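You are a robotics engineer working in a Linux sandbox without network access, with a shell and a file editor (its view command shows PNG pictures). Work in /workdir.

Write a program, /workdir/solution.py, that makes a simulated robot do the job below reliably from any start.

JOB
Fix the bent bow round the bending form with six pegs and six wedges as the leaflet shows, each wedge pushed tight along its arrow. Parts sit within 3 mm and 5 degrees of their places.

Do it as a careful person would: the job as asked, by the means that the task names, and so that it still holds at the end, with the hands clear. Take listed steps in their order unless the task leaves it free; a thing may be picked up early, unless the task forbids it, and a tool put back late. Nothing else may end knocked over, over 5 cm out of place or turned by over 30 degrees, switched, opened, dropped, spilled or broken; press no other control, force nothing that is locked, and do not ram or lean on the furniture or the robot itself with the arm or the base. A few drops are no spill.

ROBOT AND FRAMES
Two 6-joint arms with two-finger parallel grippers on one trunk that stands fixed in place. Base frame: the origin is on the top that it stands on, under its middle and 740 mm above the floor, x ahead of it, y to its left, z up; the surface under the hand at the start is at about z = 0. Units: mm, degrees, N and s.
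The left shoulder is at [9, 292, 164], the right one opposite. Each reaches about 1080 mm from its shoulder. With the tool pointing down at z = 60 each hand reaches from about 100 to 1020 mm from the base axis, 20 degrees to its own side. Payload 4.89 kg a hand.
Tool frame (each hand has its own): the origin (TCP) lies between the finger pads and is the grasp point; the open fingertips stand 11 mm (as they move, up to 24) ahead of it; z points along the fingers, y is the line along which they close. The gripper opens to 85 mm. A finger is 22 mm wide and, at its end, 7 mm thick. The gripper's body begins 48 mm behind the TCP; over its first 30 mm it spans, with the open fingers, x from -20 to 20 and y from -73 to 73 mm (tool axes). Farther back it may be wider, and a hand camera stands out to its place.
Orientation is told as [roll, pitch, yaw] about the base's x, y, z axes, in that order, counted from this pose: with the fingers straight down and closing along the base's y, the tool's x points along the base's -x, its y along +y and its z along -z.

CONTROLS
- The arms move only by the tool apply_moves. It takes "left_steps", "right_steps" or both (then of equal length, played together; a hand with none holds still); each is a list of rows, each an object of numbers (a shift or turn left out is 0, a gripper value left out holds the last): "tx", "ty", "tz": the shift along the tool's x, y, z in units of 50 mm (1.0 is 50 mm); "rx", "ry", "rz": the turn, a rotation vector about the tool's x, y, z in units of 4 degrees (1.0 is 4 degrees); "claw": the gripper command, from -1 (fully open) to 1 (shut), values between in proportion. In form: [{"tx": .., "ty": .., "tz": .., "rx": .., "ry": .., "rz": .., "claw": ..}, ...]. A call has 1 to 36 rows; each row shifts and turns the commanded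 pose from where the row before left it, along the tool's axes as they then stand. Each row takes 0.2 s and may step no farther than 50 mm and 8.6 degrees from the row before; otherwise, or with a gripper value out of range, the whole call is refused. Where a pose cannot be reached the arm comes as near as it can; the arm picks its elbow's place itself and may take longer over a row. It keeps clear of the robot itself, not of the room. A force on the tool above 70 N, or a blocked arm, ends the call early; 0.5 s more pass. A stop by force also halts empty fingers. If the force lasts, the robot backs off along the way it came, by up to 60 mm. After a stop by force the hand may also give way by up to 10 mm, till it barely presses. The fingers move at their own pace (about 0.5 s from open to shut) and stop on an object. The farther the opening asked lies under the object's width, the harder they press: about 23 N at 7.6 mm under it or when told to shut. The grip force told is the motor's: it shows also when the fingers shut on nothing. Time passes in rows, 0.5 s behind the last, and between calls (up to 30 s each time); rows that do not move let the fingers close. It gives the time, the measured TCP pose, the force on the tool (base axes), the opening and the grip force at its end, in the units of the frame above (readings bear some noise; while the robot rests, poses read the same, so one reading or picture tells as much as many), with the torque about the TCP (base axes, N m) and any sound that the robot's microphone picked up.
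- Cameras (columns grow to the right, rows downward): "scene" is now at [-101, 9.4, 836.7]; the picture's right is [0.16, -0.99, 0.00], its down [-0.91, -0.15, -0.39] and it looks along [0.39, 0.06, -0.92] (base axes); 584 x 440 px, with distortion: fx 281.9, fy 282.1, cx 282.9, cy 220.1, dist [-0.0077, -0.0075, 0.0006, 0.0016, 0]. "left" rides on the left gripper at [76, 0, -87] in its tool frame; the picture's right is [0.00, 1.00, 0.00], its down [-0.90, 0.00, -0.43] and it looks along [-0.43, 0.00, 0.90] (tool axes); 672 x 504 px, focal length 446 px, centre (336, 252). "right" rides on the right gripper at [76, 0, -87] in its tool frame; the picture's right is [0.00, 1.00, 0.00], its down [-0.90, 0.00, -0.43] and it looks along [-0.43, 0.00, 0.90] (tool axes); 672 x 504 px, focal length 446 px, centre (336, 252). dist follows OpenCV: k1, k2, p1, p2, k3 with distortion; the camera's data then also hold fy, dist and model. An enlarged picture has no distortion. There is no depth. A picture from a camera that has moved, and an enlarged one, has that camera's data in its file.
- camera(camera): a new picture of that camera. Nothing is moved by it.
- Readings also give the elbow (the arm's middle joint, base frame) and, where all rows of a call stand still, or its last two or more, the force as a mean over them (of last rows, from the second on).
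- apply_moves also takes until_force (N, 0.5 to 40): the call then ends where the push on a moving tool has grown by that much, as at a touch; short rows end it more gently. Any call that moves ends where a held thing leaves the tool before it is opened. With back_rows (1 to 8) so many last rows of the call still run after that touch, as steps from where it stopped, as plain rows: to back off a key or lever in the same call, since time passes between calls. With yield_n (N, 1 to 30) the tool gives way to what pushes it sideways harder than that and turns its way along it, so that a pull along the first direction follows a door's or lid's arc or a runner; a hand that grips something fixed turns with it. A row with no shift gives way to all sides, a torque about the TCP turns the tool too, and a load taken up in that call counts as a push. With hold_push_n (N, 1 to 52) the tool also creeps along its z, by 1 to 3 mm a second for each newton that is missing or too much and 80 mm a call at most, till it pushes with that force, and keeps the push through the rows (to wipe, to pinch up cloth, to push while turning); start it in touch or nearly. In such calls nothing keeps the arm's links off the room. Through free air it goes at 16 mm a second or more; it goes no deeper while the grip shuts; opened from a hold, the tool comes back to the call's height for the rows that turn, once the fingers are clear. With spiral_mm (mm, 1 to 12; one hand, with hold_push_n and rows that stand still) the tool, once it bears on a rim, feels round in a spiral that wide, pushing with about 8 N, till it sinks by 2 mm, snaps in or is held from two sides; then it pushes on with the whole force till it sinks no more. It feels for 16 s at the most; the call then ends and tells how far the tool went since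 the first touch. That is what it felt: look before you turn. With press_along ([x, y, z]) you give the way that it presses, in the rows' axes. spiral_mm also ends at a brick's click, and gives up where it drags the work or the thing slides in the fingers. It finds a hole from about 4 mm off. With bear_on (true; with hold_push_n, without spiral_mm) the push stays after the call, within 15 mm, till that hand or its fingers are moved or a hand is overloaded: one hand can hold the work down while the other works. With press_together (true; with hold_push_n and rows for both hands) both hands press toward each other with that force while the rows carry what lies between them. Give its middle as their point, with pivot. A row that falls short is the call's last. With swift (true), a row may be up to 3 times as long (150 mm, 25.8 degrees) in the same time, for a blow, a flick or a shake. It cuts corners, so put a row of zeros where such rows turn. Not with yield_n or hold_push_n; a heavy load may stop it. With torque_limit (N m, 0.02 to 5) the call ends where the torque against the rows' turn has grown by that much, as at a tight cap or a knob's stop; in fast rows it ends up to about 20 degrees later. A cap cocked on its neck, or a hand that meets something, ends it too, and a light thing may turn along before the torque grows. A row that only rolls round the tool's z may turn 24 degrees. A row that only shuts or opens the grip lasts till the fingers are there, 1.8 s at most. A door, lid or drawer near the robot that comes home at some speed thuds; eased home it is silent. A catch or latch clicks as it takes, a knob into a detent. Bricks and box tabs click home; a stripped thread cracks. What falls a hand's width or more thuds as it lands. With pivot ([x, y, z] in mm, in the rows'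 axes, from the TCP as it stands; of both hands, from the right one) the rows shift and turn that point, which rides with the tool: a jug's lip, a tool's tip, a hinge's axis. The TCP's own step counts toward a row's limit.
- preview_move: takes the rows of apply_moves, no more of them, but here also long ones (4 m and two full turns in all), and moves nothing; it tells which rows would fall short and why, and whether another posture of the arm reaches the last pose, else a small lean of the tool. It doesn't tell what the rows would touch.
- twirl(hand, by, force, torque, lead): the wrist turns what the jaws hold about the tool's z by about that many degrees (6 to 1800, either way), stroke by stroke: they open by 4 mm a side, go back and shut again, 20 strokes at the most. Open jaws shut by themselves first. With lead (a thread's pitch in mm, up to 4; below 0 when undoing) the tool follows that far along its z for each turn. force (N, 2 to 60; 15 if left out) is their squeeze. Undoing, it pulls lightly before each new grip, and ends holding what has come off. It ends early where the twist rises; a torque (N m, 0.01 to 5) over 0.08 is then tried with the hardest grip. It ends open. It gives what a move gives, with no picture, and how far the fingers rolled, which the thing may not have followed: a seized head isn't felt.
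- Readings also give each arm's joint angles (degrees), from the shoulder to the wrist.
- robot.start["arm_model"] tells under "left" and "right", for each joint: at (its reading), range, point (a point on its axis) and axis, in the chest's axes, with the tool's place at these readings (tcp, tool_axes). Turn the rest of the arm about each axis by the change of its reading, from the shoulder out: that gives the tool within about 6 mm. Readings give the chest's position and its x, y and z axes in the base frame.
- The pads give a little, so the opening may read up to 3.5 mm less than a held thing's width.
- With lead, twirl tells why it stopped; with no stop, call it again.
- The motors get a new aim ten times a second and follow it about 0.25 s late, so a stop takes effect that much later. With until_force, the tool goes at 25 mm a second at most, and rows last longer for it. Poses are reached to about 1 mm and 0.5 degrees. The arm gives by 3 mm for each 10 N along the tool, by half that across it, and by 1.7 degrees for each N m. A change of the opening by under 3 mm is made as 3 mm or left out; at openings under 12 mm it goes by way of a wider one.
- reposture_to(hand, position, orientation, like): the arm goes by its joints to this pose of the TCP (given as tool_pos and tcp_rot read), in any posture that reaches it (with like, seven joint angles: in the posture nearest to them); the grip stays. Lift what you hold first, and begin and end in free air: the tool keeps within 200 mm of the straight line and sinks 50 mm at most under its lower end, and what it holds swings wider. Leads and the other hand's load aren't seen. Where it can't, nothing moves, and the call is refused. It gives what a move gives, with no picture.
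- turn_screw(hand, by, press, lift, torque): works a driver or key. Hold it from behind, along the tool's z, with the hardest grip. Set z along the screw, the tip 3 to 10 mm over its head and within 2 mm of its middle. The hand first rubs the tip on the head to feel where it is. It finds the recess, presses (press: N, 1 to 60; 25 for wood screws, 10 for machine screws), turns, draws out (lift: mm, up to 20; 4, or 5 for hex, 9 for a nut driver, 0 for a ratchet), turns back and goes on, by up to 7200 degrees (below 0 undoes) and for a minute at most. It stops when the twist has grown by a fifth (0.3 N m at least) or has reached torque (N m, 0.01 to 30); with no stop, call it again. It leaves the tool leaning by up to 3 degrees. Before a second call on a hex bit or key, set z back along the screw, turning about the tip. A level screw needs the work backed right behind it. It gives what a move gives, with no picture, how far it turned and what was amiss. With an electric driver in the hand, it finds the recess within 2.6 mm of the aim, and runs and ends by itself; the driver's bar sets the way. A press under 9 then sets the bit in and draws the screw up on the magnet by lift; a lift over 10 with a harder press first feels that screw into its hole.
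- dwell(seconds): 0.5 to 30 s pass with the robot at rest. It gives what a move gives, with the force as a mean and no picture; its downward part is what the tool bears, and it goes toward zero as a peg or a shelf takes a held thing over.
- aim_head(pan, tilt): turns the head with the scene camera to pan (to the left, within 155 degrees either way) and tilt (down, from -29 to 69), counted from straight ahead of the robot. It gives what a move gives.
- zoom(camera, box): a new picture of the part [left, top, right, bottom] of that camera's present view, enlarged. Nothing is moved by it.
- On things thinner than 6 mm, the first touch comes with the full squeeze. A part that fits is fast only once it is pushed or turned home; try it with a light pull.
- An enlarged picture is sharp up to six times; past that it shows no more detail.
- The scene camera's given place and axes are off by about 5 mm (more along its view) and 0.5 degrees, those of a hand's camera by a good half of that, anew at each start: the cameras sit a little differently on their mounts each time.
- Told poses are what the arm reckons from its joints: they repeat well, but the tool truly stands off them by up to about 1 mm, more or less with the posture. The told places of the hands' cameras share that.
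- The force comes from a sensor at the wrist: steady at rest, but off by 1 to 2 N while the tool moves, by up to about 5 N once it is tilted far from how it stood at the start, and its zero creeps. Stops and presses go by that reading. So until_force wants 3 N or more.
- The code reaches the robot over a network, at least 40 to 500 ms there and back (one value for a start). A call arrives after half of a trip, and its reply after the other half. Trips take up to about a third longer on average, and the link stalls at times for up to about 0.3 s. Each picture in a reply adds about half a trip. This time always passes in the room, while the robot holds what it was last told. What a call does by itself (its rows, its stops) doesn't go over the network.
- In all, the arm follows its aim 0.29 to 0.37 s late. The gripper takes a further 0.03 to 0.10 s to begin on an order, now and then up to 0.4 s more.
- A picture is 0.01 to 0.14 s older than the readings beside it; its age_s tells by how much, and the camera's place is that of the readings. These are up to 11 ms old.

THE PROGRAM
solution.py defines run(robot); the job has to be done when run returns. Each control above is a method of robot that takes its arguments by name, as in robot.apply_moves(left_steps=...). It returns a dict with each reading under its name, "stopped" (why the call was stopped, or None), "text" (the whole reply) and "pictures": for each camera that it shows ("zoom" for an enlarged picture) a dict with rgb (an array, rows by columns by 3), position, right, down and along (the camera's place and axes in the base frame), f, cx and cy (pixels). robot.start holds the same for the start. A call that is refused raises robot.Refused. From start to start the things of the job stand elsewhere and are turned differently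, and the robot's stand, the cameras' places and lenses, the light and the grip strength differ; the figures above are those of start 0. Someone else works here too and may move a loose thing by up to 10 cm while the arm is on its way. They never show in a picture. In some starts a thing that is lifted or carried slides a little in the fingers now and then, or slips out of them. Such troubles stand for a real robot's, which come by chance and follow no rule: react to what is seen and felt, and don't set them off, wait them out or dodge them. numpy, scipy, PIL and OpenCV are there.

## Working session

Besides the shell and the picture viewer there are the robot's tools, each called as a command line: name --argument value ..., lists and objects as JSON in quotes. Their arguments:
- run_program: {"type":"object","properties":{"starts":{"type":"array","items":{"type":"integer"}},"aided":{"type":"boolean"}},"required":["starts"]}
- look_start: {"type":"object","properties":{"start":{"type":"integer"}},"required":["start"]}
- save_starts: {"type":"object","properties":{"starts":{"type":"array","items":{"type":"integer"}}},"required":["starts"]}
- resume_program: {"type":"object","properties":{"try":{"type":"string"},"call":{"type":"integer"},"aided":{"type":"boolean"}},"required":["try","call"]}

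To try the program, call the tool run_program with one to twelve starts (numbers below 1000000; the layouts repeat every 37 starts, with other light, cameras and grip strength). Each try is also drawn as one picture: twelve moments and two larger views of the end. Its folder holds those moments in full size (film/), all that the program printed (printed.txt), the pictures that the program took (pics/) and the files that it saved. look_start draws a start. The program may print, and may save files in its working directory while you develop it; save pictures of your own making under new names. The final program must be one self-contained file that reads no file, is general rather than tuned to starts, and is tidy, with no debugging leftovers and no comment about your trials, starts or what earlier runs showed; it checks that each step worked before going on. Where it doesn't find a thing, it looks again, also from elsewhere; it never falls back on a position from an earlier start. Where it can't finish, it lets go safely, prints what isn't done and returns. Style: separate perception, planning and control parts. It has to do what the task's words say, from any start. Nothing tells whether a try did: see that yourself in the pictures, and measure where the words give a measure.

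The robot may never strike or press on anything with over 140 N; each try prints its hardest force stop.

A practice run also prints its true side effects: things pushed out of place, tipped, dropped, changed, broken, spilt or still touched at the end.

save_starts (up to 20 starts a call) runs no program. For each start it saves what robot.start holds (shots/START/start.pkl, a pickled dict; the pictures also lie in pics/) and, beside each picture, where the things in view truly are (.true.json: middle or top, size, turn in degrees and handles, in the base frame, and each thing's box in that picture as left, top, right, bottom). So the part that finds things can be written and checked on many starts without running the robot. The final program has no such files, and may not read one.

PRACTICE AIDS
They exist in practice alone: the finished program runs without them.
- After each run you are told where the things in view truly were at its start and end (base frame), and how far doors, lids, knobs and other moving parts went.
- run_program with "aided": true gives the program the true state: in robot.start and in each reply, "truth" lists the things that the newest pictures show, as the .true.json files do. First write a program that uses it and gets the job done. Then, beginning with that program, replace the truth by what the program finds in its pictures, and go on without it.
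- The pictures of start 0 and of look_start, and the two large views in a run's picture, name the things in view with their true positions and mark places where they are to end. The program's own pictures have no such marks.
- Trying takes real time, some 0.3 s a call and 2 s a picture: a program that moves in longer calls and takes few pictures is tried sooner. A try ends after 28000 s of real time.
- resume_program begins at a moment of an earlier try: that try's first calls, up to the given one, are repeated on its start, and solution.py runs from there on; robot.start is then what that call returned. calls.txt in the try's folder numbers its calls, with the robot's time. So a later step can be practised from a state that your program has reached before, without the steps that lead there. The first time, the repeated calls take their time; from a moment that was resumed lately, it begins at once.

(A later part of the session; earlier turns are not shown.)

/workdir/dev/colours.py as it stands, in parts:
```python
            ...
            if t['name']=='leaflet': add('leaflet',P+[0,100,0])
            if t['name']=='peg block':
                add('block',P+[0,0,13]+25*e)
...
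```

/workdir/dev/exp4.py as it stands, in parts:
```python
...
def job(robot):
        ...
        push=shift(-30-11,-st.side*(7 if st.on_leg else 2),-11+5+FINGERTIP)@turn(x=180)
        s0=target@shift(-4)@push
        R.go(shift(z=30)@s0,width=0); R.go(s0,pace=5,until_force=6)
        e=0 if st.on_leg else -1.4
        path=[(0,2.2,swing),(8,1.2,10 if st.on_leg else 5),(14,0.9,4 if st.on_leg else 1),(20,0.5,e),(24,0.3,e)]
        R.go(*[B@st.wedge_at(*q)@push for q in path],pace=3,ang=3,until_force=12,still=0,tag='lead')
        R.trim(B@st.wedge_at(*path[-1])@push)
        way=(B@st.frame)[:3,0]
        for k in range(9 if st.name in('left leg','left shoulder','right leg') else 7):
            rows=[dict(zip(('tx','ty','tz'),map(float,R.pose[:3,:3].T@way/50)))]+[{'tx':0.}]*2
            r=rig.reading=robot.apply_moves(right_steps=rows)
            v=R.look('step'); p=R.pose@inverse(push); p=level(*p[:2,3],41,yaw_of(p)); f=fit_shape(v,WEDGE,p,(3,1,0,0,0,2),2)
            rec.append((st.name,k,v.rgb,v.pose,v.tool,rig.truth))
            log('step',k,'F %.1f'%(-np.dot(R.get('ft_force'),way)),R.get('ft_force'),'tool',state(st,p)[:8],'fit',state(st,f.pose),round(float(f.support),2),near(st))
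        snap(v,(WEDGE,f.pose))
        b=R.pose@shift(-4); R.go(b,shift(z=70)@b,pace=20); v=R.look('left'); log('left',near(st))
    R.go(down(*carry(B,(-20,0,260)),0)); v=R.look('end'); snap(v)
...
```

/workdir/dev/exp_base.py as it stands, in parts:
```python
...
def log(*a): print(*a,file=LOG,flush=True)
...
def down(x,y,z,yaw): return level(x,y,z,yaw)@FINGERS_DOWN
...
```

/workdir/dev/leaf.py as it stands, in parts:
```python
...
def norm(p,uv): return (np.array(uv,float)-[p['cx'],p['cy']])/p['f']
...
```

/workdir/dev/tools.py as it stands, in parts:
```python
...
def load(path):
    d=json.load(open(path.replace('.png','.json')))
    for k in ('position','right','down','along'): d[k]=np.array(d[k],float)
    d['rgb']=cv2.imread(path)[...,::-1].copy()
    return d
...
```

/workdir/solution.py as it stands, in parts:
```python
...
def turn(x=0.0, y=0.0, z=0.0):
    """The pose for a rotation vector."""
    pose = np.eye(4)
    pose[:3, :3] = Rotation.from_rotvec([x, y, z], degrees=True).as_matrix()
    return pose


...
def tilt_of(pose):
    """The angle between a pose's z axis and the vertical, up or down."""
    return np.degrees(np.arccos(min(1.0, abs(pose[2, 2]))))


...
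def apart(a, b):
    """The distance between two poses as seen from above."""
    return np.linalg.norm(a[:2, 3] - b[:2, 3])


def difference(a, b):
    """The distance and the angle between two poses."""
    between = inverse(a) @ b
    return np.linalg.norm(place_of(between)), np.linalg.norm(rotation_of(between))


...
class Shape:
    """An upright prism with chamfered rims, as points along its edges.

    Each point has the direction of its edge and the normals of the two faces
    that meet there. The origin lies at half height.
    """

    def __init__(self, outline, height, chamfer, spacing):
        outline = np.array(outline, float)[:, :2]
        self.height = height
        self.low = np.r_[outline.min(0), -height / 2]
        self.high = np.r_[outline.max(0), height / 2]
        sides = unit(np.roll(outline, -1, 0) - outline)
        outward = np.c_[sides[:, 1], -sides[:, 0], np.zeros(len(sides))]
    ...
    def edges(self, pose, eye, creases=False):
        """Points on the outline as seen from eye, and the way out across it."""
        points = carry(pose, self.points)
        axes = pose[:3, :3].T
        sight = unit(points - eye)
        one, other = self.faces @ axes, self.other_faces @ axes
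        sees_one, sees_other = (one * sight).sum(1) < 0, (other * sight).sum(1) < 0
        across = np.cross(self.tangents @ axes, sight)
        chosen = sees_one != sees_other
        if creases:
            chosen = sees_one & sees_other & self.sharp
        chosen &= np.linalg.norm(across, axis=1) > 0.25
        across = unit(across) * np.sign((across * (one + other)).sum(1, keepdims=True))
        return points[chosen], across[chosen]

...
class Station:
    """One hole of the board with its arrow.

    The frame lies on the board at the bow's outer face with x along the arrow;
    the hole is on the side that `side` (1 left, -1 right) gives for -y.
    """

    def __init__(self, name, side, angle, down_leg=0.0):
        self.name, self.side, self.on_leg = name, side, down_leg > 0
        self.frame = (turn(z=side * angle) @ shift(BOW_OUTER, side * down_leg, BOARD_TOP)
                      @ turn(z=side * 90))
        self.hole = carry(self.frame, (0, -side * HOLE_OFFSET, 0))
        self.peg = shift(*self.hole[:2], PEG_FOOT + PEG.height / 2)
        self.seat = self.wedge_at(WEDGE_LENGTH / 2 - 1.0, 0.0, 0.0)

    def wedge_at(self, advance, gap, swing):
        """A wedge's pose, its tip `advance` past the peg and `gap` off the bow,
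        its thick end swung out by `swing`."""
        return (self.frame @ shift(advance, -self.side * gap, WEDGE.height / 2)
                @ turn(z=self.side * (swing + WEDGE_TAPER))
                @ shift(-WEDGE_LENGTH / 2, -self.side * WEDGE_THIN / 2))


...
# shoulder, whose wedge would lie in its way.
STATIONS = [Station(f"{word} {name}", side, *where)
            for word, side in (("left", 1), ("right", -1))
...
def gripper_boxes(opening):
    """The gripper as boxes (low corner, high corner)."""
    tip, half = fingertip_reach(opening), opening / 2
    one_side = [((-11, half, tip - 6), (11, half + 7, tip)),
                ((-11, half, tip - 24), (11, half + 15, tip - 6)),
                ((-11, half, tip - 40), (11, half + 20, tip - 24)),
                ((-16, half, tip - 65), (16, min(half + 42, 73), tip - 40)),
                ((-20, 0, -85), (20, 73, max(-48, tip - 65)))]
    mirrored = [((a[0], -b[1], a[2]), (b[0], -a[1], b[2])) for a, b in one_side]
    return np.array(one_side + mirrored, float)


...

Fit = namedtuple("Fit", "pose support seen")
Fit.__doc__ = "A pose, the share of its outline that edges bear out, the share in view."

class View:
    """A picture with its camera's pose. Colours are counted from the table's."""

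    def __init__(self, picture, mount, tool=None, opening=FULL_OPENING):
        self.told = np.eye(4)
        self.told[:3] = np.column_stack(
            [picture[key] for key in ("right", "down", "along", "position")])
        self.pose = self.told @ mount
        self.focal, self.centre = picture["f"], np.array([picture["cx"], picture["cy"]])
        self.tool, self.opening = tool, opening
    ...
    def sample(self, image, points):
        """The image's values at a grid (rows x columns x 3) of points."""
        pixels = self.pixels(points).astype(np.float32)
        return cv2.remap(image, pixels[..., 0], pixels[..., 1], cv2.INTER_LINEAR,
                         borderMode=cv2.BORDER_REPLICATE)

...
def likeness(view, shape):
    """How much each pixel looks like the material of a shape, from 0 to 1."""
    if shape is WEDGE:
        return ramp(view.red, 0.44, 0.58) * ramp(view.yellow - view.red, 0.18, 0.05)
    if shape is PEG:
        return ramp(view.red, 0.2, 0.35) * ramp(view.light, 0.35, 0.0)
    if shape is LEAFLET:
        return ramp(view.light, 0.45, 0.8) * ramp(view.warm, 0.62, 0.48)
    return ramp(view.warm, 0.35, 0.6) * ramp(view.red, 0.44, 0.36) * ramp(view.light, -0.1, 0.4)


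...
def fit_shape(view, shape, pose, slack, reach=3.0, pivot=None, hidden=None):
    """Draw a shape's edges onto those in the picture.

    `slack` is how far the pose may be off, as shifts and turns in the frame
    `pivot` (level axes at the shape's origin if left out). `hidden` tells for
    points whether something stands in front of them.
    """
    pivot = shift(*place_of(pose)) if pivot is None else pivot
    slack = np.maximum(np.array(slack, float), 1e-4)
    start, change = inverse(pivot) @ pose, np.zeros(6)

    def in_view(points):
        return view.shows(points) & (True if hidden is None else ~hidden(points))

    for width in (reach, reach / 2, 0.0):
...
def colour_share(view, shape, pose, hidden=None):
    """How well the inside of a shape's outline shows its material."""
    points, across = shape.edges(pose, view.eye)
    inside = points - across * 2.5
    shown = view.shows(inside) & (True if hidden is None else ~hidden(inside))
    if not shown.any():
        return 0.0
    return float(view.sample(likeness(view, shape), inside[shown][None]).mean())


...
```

```bash
cd /workdir && mkdir -p old && cp src/*.py old/ && cat > src/10_geometry.py <<'E'
# =============================================================================
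# Geometry: poses, the shapes of the parts and the ways to hold them
# =============================================================================

def shift(x=0.0, y=0.0, z=0.0):
    pose = np.eye(4)
    pose[:3, 3] = x, y, z
    return pose


def turn(x=0.0, y=0.0, z=0.0):
    """The pose for a rotation vector."""
    pose = np.eye(4)
    pose[:3, :3] = Rotation.from_rotvec([x, y, z], degrees=True).as_matrix()
    return pose


def step_pose(six):
    return shift(*six[:3]) @ turn(*six[3:])


def level(x, y, z, yaw):
    return shift(x, y, z) @ turn(z=yaw)


def inverse(pose):
    return np.linalg.inv(pose)


def carry(pose, points):
    return np.asarray(points, float) @ pose[:3, :3].T + pose[:3, 3]


def place_of(pose):
    return pose[:3, 3]


def yaw_of(pose):
    return np.degrees(np.arctan2(pose[1, 0], pose[0, 0]))


def tilt_of(pose):
    """The angle between a pose's z axis and the vertical, up or down."""
    return np.degrees(np.arccos(min(1.0, abs(pose[2, 2]))))


def rotation_of(pose):
    return Rotation.from_matrix(pose[:3, :3]).as_rotvec(degrees=True)


def apart(a, b):
    """The distance between two poses as seen from above."""
    return np.linalg.norm(a[:2, 3] - b[:2, 3])


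def difference(a, b):
    """The distance and the angle between two poses."""
    between = inverse(a) @ b
    return np.linalg.norm(place_of(between)), np.linalg.norm(rotation_of(between))


def wrap(angle):
    return (angle + 180.0) % 360.0 - 180.0


def unit(vectors):
    return vectors / np.maximum(np.linalg.norm(vectors, axis=-1, keepdims=True), 1e-9)


def circle(angles):
    angles = np.radians(angles)
    return np.stack([np.cos(angles), np.sin(angles), np.zeros_like(angles)], -1)


def lattice(xs, ys, zs):
    return np.stack(np.meshgrid(xs, ys, zs, indexing="ij"), -1).reshape(-1, 3).astype(float)


def oblong(low, high):
    return np.array([(low[0], low[1]), (high[0], low[1]), (high[0], high[1]), (low[0], high[1])])


def outward_normals(outline):
    sides = unit(np.roll(outline, -1, 0) - outline)
    return np.c_[sides[:, 1], -sides[:, 0], np.zeros(len(sides))]


class Solid:
    """A convex prism, as the planes of its faces. The arms keep `margin` off it."""

    def __init__(self, pose, outline, bottom, top, margin=0.0):
        outline = np.asarray(outline, float)[:, :2]
        outward = outward_normals(outline)
        self.normals = np.vstack([outward, (0, 0, 1), (0, 0, -1)]) @ pose[:3, :3].T
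        self.offsets = (np.r_[(outward[:, :2] * outline).sum(1), top, -bottom]
                        + self.normals @ place_of(pose))
        self.top = max(carry(pose, np.c_[outline, np.full(len(outline), z)])[:, 2].max()
                       for z in (bottom, top))
        self.margin = margin

    def distance(self, points):
        return (points @ self.normals.T - self.offsets).max(-1)

    def blocks(self, eye, points, grown):
        """Which points it hides from the eye, when grown by so much."""
        slopes = (points - eye) @ self.normals.T + 1e-9
        meets = (self.offsets + grown - self.normals @ eye) / slopes
        enters = np.where(slopes < 0, meets, 0.0).max(-1)
        return enters < np.where(slopes > 0, meets, 1.0).min(-1).clip(max=1.0)


class Rod:
    """A link of the robot: a capsule, or one for each pose of a track."""

    top, margin = np.inf, 0.0

    def __init__(self, start, end, radius):
        self.start, self.end, self.radius = np.asarray(start), np.asarray(end), radius

    def distance(self, points):
        axis = (self.end - self.start)[..., None, :]
        offsets = points - self.start[..., None, :]
        share = ((offsets * axis).sum(-1) / (axis * axis).sum(-1)).clip(0, 1)
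        return np.linalg.norm(offsets - share[..., None] * axis, axis=-1) - self.radius


class Shape:
    """An upright prism with chamfered rims, as points along its edges.

    Each point has the direction of its edge and the normals of the two faces
    that meet there. The origin lies at half height.
    """

    def __init__(self, name, outline, height, chamfer, spacing, pieces=None):
        outline = np.array(outline, float)[:, :2]
        self.name, self.height, self.pieces = name, height, pieces or [outline]
        outward = outward_normals(outline)
        before = np.roll(outward, 1, 0)
        mitre = (outward + before) / (1 + (outward * before).sum(1, keepdims=True))
        up = np.tile([0.0, 0.0, 1.0], (len(outline), 1))
        corners = np.c_[outline, np.zeros(len(outline))]
        wall = up * (height / 2 - chamfer)
        edges = [(corners - wall, corners + wall, before, outward)]
        for sense in (1, -1):
            bevel = unit(outward + sense * up)
            rim = corners - chamfer * mitre + sense * up * height / 2
            for ring, face in ((rim, sense * up), (corners + sense * wall, outward)):
                edges.append((ring, np.roll(ring, -1, 0), face, bevel))
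        samples = []
        for start, end, one, other in zip(*(np.vstack(part) for part in zip(*edges))):
            count = max(1, round(np.linalg.norm(end - start) / spacing))
            for share in (np.arange(count) + 0.5) / count:
                samples.append((start + share * (end - start), unit(end - start), one, other))
        self.points, self.tangents, self.faces, self.other_faces = map(np.array, zip(*samples))
        self.sharp = (self.faces * self.other_faces).sum(1) < 0.8
        self.sparse = self.points[np.unique(np.round(self.points / 9), axis=0,
                                            return_index=True)[1]]

    def edges(self, pose, eye, creases=False):
        """Points on the outline as seen from eye, and the way out across it."""
        points = carry(pose, self.points)
        axes = pose[:3, :3].T
        sight = unit(points - eye)
        one, other = self.faces @ axes, self.other_faces @ axes
        sees_one, sees_other = (one * sight).sum(1) < 0, (other * sight).sum(1) < 0
        chosen = (sees_one & sees_other & self.sharp) if creases else (sees_one != sees_other)
        points, facing = points[chosen], (one + other)[chosen]
        across = np.cross(self.tangents[chosen] @ axes, sight[chosen])
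        plain = np.linalg.norm(across, axis=1) > 0.25
        across = unit(across) * np.sign((across * facing).sum(1, keepdims=True))
        return points[plain], across[plain]

    def solids(self, pose, margin=0.0):
        return [Solid(pose, piece, -self.height / 2, self.height / 2, margin)
                for piece in self.pieces]


# ---- the parts
# The bow and the board have their origin at the centre of the arc and x toward
# the crown; the wedge has x toward its thin end.

BOW_INNER, BOW_OUTER, BOW_LEG = 100.2, 114.2, 95.0
BOW_MIDDLE = (BOW_INNER + BOW_OUTER) / 2
WEDGE_LENGTH, WEDGE_THICK, WEDGE_THIN = 60.0, 18.0, 4.0
WEDGE_TAPER = np.degrees(np.arctan((WEDGE_THICK - WEDGE_THIN) / 2 / WEDGE_LENGTH))
PEG_RADIUS = 8.0


def u_line(radius, leg, step=10):
    """A half circle with a straight leg at each end."""
    arc = circle(np.arange(-90, 91, step))[:, :2] * radius
    return np.vstack([(-leg, -radius), arc, (-leg, radius)])


def bow_shape():
    outline = np.vstack([u_line(BOW_OUTER, BOW_LEG), u_line(BOW_INNER, BOW_LEG)[::-1]])
    outer, inner = u_line(BOW_OUTER, BOW_LEG, 15), u_line(BOW_INNER, BOW_LEG, 15)
    pieces = list(np.stack([outer[:-1], outer[1:], inner[1:], inner[:-1]], 1))
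    return Shape("bow", outline, 20.0, 0.6, 7.0, pieces)


BOW = bow_shape()
WEDGE = Shape("wedge", [(-30, -9), (30, -2), (30, 2), (-30, 9)], 22.0, 0.5, 2.5)
PEG = Shape("peg", circle(np.arange(0, 360, 15)) * PEG_RADIUS, 68.0, 1.5, 3.0,
            [circle(np.arange(0, 360, 30)) * PEG_RADIUS * 1.03])
BLOCK = Shape("peg block", oblong((-72.5, -47.5), (72.5, 47.5)), 26.0, 1.5, 6.0)
LEAFLET = Shape("leaflet", oblong((-148.5, -210), (148.5, 210)), 3.0, 0.5, 12.0)
ARROW_HEAD = Shape("arrow", [(0, -5), (11.8, 0), (0, 5)], 0.1, 0.01, 0.8)

BLOCK_SLOTS = lattice((-50, 0, 50), (-25, 25), [6.0])  # where the pegs' feet stand

# ---- the board

BOARD_TOP, FORM_TOP, HOLE_DEPTH = 30.0, 54.0, 25.0
BOARD_OUTLINE, FORM_OUTLINE = oblong((-123, -170), (161, 170)), u_line(100.0, 90.0, 15)
HOLE_RADIUS, SCREW_RADIUS, HOLE_OFFSET = 7.9, 4.4, 18.7
SCREWS = np.vstack([lattice((-110.2, 148.2), (-157.8, 157.8), [BOARD_TOP + 0.6]),
                    lattice([-50], (-50, 50), [FORM_TOP + 0.6]), [(50, 0, FORM_TOP + 0.6)]])
BOW_SEAT = shift(z=BOARD_TOP + BOW.height / 2)
DRAWN_ADVANCE = 26.1  # how far past its peg the leaflet draws a wedge's tip

WedgeState = namedtuple("WedgeState", "advance gap swing")


class Station:
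    """One hole of the board with its arrow.

    The frame lies on the board at the bow's outer face with x along the arrow;
    the hole is on the side that `side` (1 left, -1 right) gives for -y.
    """

    def __init__(self, name, side, angle, down_leg=0.0):
        self.name, self.side, self.on_leg = name, side, down_leg > 0
        self.frame = (turn(z=side * angle) @ shift(BOW_OUTER, side * down_leg, BOARD_TOP)
                      @ turn(z=side * 90))
        self.hole = carry(self.frame, (0, -side * HOLE_OFFSET, 0))
        self.peg = shift(*self.hole) @ shift(z=PEG.height / 2 - HOLE_DEPTH)
        self.drawn = WedgeState(DRAWN_ADVANCE, 0.0, 0.0 if self.on_leg else -1.4)
        along, out = (13.4, 37.6) if self.on_leg else (12.9, 38.1)
        self.arrow = self.frame @ level(along, -side * out, 0.1, side * self.drawn.swing)

    def wedge_at(self, advance, gap, swing):
        """A wedge's pose, its tip `advance` past the peg and `gap` off the bow,
        its thick end swung out by `swing`."""
        return (self.frame @ shift(advance, -self.side * gap, WEDGE.height / 2)
                @ turn(z=self.side * (swing + WEDGE_TAPER))
                @ shift(-WEDGE_LENGTH / 2, -self.side * WEDGE_THIN / 2))

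    def state_of(self, wedge):
        local = inverse(self.frame) @ wedge
        x, y, _ = carry(local, (WEDGE_LENGTH / 2, self.side * WEDGE_THIN / 2, 0))
        return WedgeState(x, -self.side * y, self.side * yaw_of(local) - WEDGE_TAPER)


# On each side the crown comes first, to seat the bow, and the leg before the
# shoulder, whose wedge would lie in its way.
STATIONS = [Station(f"{word} {name}", side, *where)
            for word, side in (("left", 1), ("right", -1))
            for name, where in (("crown", (21.4,)), ("leg", (90.0, 58.4)), ("shoulder", (71.4,)))]
HOLES = np.array([station.hole for station in STATIONS]) - (0, 0, 1.0)

# ---- the hand, in its tool frame

FINGERS_DOWN = turn(y=180)
FINGERTIP, FINGER_HALF_WIDTH, PAD_DEPTH, FULL_OPENING = 24.0, 11.0, 8.0, 85.0
PAD = shift(z=FINGERTIP - PAD_DEPTH)  # the part of the pads that holds
CAMERA_BOXES = [((20, -28, -122), (100, 28, -80)), ((-57, -28, -125), (-20, 28, -80))]


def hand_down(x, y, z, yaw):
    return level(x, y, z, yaw) @ FINGERS_DOWN


def gripper_boxes(opening):
    """The gripper as boxes (low corner, high corner)."""
    tip, half = np.interp(opening, (20, 40, 60, 85), (FINGERTIP, 22.5, 19, 11)), opening / 2
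    widest = np.interp(opening, (0, 60), (65, 73))
    one_side = [((-11, half, tip - 6), (11, half + 7, tip)),
                ((-11, half, tip - 24), (11, half + 14, tip - 6)),
                ((-11, half, tip - 40), (11, half + 20, tip - 24)),
                ((-16, half, tip - 65), (16, min(half + 42, widest), tip - 40)),
                ((-20, 0, -85), (20, widest, max(-48, tip - 65)))]
    return one_side + [((a[0], -b[1], a[2]), (b[0], -a[1], b[2])) for a, b in one_side]


# ---- how parts rest, and how they can be held

Grip = namedtuple("Grip", "pose opening width")
Posture = namedtuple("Posture", "shape rest alike grips")
Posture.__doc__ = """A way to rest: the pose over the spot, the turns that leave it looking
the same, and grips to take it by, in the spot's frame."""


def grips(x, y, low, heading, leans, width, room=7.0):
    """Grips at (x, y) that close across `heading`, their lowest corner at `low`.

    The wrist leans toward the heading. Each comes with the camera on either side.
    """
    found = []
    for lean, flip in itertools.product(leans, (180, 0)):
        cos, sin, _ = circle(abs(lean))
        pad = level(x, y, low + PAD_DEPTH * cos + FINGER_HALF_WIDTH * sin, heading)
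        found.append(Grip(pad @ turn(y=lean) @ turn(z=flip) @ FINGERS_DOWN @ inverse(PAD),
                          width + 2 * room, width))
    return found


def bow_grips(angle, leans=(0,), down_leg=0.0):
    x, y, _ = circle(angle) * BOW_MIDDLE
    return grips(x - down_leg, y, 3.0, angle + 90, leans, BOW_OUTER - BOW_INNER, 9.0)


def wedge_grips(x, face, leans=(0,), low=4.0):
    """Grips with one pad flat on a face; the other bears on its rear edge."""
    rear = max(x - FINGER_HALF_WIDTH, -WEDGE_LENGTH / 2)
    slope = np.tan(np.radians(WEDGE_TAPER))
    return grips(x, -face * (x - rear) * slope, low, -face * WEDGE_TAPER, leans,
                 (WEDGE_THICK + WEDGE_THIN) / 2 - 2 * rear * slope)


def joined(lists):
    return list(itertools.chain.from_iterable(lists))


LEANS = (0, 20, -20, 40, -40)
BOW_FLAT = Posture(BOW, shift(z=10), (0,), joined(
    [bow_grips(angle, LEANS[:3]) for angle in (0, 30, -30, 60, -60, 85, -85)]
    + [bow_grips(angle, LEANS[:3], 25) for angle in (90, -90)]))
PEG_UPRIGHT = Posture(PEG, shift(z=34), range(0, 180, 30), grips(0, 0, 50, 0, LEANS, 16))
PEG_LYING = Posture(PEG, shift(z=8) @ turn(y=90), (0, 180),
                    joined(grips(x, 0, 2, 0, (45, 55), 16, 10) for x in (16, 24, 2)))
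WEDGE_UPRIGHT = Posture(WEDGE, shift(z=11), (0,), joined(
    wedge_grips(x, face, LEANS, low) for x in (-12, -26, 4) for face, low in ((1, 4), (-1, 10))))
WEDGE_ON_SIDE = Posture(WEDGE, shift(z=5.46) @ turn(y=WEDGE_TAPER) @ turn(x=90), (0,),
                        joined(grips(x, 0, 2, 0, (50, 40), 22) for x in (-6, 4)))
WEDGE_ON_END = Posture(WEDGE, shift(z=30) @ turn(y=-90), (0, 180),
                       grips(-5, 0, 12, 0, (-45,), 15, 9))
BLOCK_FLAT = Posture(BLOCK, shift(z=13), (0, 180), [])
LEAFLET_LEANING = Posture(LEAFLET, shift(z=132.5) @ turn(y=-63), (0,), [])

# For each shape the posture that it is used in comes first; each of the others
# is turned into the one before it by a regrasp.
POSTURES = {BOW: [BOW_FLAT], PEG: [PEG_UPRIGHT, PEG_LYING], BLOCK: [BLOCK_FLAT],
            WEDGE: [WEDGE_UPRIGHT, WEDGE_ON_END, WEDGE_ON_SIDE], LEAFLET: [LEAFLET_LEANING]}


class Part:
    """A thing at rest. `spot` is the level frame on the surface under it."""

    def __init__(self, posture, spot):
        self.posture, self.spot, self.shape = posture, spot, posture.shape
        self.pose = spot @ posture.rest
        self.regrasps = [each is posture for each in POSTURES[self.shape]].index(True)
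        self.solids = self.shape.solids(self.pose, margin=1.5)


def resting(posture, pose):
    return Part(posture, pose @ inverse(posture.rest))


E
cat > src/20_perception.py <<'E'
# =============================================================================
# Perception: pictures in, poses out
# =============================================================================

Fit = namedtuple("Fit", "pose support seen")
Fit.__doc__ = "A pose, the share of its outline that edges bear out, the share in view."


class View:
    """A picture with its camera's pose. Colours are counted from the table's."""

    def __init__(self, picture, mount, tool=None, opening=FULL_OPENING):
        self.told = np.eye(4)
        self.told[:3] = np.column_stack(
            [picture[key] for key in ("right", "down", "along", "position")])
        self.pose = self.told @ mount
        self.focal, self.centre = picture["f"], np.array([picture["cx"], picture["cy"]])
        self.gripper = [] if tool is None else [
            Solid(tool, oblong(low, high), low[2], high[2]) for low, high in gripper_boxes(opening)]
        rgb = np.asarray(picture["rgb"], np.float32)
        self.size = np.array(rgb.shape[1::-1])
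        self.tone = np.sqrt(rgb + 4)
        logs = np.log(cv2.GaussianBlur(rgb, (0, 0), 0.8) + 6)
        self.colour = np.dstack([logs[..., 0] - logs[..., 1], logs[..., 1] - logs[..., 2],
                                 logs[..., 1]])
        self.balance(np.zeros(3))

    @property
    def eye(self):
        return place_of(self.pose)

    def balance(self, table_colour):
        self.red, self.yellow, self.light = (
            self.colour[..., i] - np.float32(table_colour[i]) for i in range(3))
        self.warm = self.red + self.yellow
        self.likenesses = {}
        return self

    def pixels(self, points, pose=None):
        local = carry(inverse(self.pose if pose is None else pose), points)
        return self.centre + self.focal * local[..., :2] / np.maximum(local[..., 2:], 1.0)

    def pixel_size(self, point):
        return np.linalg.norm(point - self.eye) / self.focal

    def sample(self, image, points):
        """The image's values at a grid (rows x columns x 3) of points."""
        pixels = self.pixels(points).astype(np.float32)
        return cv2.remap(image, pixels[..., 0], pixels[..., 1], cv2.INTER_LINEAR,
                         borderMode=cv2.BORDER_REPLICATE)

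    def shows(self, points, others=()):
        """Which points lie in the picture, behind neither the gripper nor `others`."""
        pixels = self.pixels(points)
        shown = ((pixels > 3) & (pixels < self.size - 4)).all(-1)
        for solids, grown in ((self.gripper, 1.0), (others, -0.7)):
            for solid in solids:
                shown[shown] = ~solid.blocks(self.eye, points[shown], grown)
        return shown

    def shows_bare_table(self, grid):
        return ((np.abs(self.sample(self.warm, grid)) < 0.15)
                & (np.abs(self.sample(self.light, grid)) < 0.6) & self.shows(grid))

    def likeness(self, shape):
        """How much each pixel looks like the material of a shape, from 0 to 1."""
        if shape not in self.likenesses:
            if shape is WEDGE:
                image = ramp(self.red, 0.44, 0.56) * ramp(self.yellow - self.red, 0.18, 0.05)
            elif shape is PEG:
                image = ramp(self.red, 0.2, 0.35) * ramp(self.light, 0.35, 0.0)
            elif shape is LEAFLET:
                image = ramp(self.light, 0.45, 0.8) * ramp(self.warm, 0.62, 0.48)
            else:
                image = (ramp(self.warm, 0.35, 0.6) * ramp(self.red, 0.44, 0.36)
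                         * ramp(self.light, -0.1, 0.4))
            self.likenesses[shape] = image
        return self.likenesses[shape]


def ramp(values, low, high):
    return np.clip((values - low) / (high - low), 0, 1).astype(np.float32)


def grid_of(xs, ys, z=0.0):
    return lattice(xs, ys, [z]).reshape(len(xs), len(ys), 3)


def table_colour(views):
    """The colour of the blue table top: the median of the bluest dull pixels."""
    spots = grid_of(np.arange(0, 700, 12), np.arange(-600, 600, 12))
    colours = np.vstack([view.sample(view.colour, spots)[view.shows(spots)] for view in views])
    warmth = colours[:, 0] + colours[:, 1]
    dull = colours[:, 2] < np.log(130)
    bluest = np.percentile(warmth[dull], 8)
    return np.median(colours[dull & (warmth < bluest + 0.12)], axis=0)


# ---- fitting a shape to a picture

def sweep(view, posture, centre, reach, step, yaws):
    """The spot round `centre` at which a part best covers its own colour, and a score."""
    pixel = view.pixel_size(centre)
    grain = max(step / 2, pixel)
    image = cv2.GaussianBlur(view.likeness(posture.shape), (0, 0), 0.6 * grain / pixel)
    offsets = np.arange(-reach, reach + step / 2, step)
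    shifts = lattice(offsets, offsets, [0])
    best = (None, -np.inf)
    for yaw in yaws:
        spot = level(*centre, yaw)
        points, across = posture.shape.edges(spot @ posture.rest, view.eye)
        every = slice(None, None, max(1, len(points) // 50))
        points, across = points[every], across[every] * (1.5 + grain)
        scores = (view.sample(image, shifts[:, None] + points - across)
                  - view.sample(image, shifts[:, None] + points + across)).mean(1)
        if scores.max() > best[1]:
            best = (shift(*shifts[scores.argmax()]) @ spot, scores.max())
    return best


def edge_profiles(view, points, across, reach):
    """Offsets across an outline, with the strength and exact offset of edges there."""
    step = view.pixel_size(points.mean(0)) / 2
    offsets = np.arange(-np.ceil(reach / step) - 5, np.ceil(reach / step) + 6) * step
    tone = view.sample(view.tone, points[:, None] + across[:, None] * offsets[:, None])
    slope = np.linalg.norm(ndimage.gaussian_filter1d(tone, 1.8, axis=1, order=1), axis=2) * 2
    before, here, after = slope[:, :-2], slope[:, 1:-1], slope[:, 2:]
    peaks = (here >= before) & (here > after)
    nudge = peaks * (after - before) / np.maximum(4 * here - 2 * (before + after), 1e-6)
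    return offsets[1:-1] + nudge * step, peaks * here ** 2 / (here ** 2 + 0.35 ** 2)


def fit_shape(view, shape, pose, slack, reach=3.0, pivot=None, others=()):
    """Draw a shape's edges onto those in the picture.

    `slack` is how far the pose may be off, as shifts and turns in the frame
    `pivot` (level axes at the shape's origin if left out). `others` are solids
    that may stand in front of it.
    """
    pivot = shift(*place_of(pose)) if pivot is None else pivot
    slack = np.maximum(np.array(slack, float), 1e-4)
    start, change = inverse(pivot) @ pose, np.zeros(6)
    for width in (reach, reach / 2, reach / 4, 0.0):
        outline, creases = shape.edges(pose, view.eye), shape.edges(pose, view.eye, True)
        points, across = np.vstack([outline[0], creases[0]]), np.vstack([outline[1], creases[1]])
        trust = np.r_[np.ones(len(outline[0])), np.full(len(creases[0]), 0.2)]
        shown = view.shows(points, others)
        seen = shown[trust == 1].mean()
        if shown[trust == 1].sum() < 12:
            return Fit(pose, 0.0, 0.0)
        points, across, trust = points[shown], across[shown], trust[shown]
        finest = max(0.4, 0.9 * view.pixel_size(points.mean(0)))
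        width = max(width, finest)
        offsets, strength = edge_profiles(view, points, across, 2.5 * width)
        local, direction = carry(inverse(pivot), points), across @ pivot[:3, :3]
        slopes = np.c_[direction, np.radians(np.cross(local, direction))]
        move = np.zeros(6)
        for blur in np.geomspace(width, max(width / 2, finest), 8):
            pull = strength * np.exp(-0.5 * ((offsets - (slopes @ move)[:, None]) / blur) ** 2)
            total = pull.sum(1) + 1e-9
            weight = trust * total / (total + 0.25) / (4 * blur ** 2)
            normal = slopes.T @ (slopes * weight[:, None]) + np.diag(slack ** -2)
            move = np.linalg.solve(normal, slopes.T @ (weight * (pull * offsets).sum(1) / total)
                                   - change / slack ** 2)
        change = change + move
        pose = pivot @ step_pose(change) @ start
    misses = (offsets - (slopes @ move)[:, None]) / (1.5 * finest)
    return Fit(pose, (strength * np.exp(-0.5 * misses ** 2)).max(1)[trust == 1].mean(), seen)


def colour_share(view, shape, pose, others=()):
    """How well the inside of a shape's outline shows its material."""
    points, across = shape.edges(pose, view.eye)
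    inside = (points - across * 2.5)[view.shows(points, others)]
    return float(view.sample(view.likeness(shape), inside[None]).mean()) if len(inside) else 0.0


E
sed -n '/^# ---- the board, and the cameras/,$p' old/20_perception.py > src/22_board.py; cat src/22_board.py | head -5
```

```text
# ---- the board, and the cameras' mounts

def find_board(view, centre, reach, yaws):
    """The board's pose from the pattern of its six dark holes, or None."""
    step, rim = 1.5, 160
```

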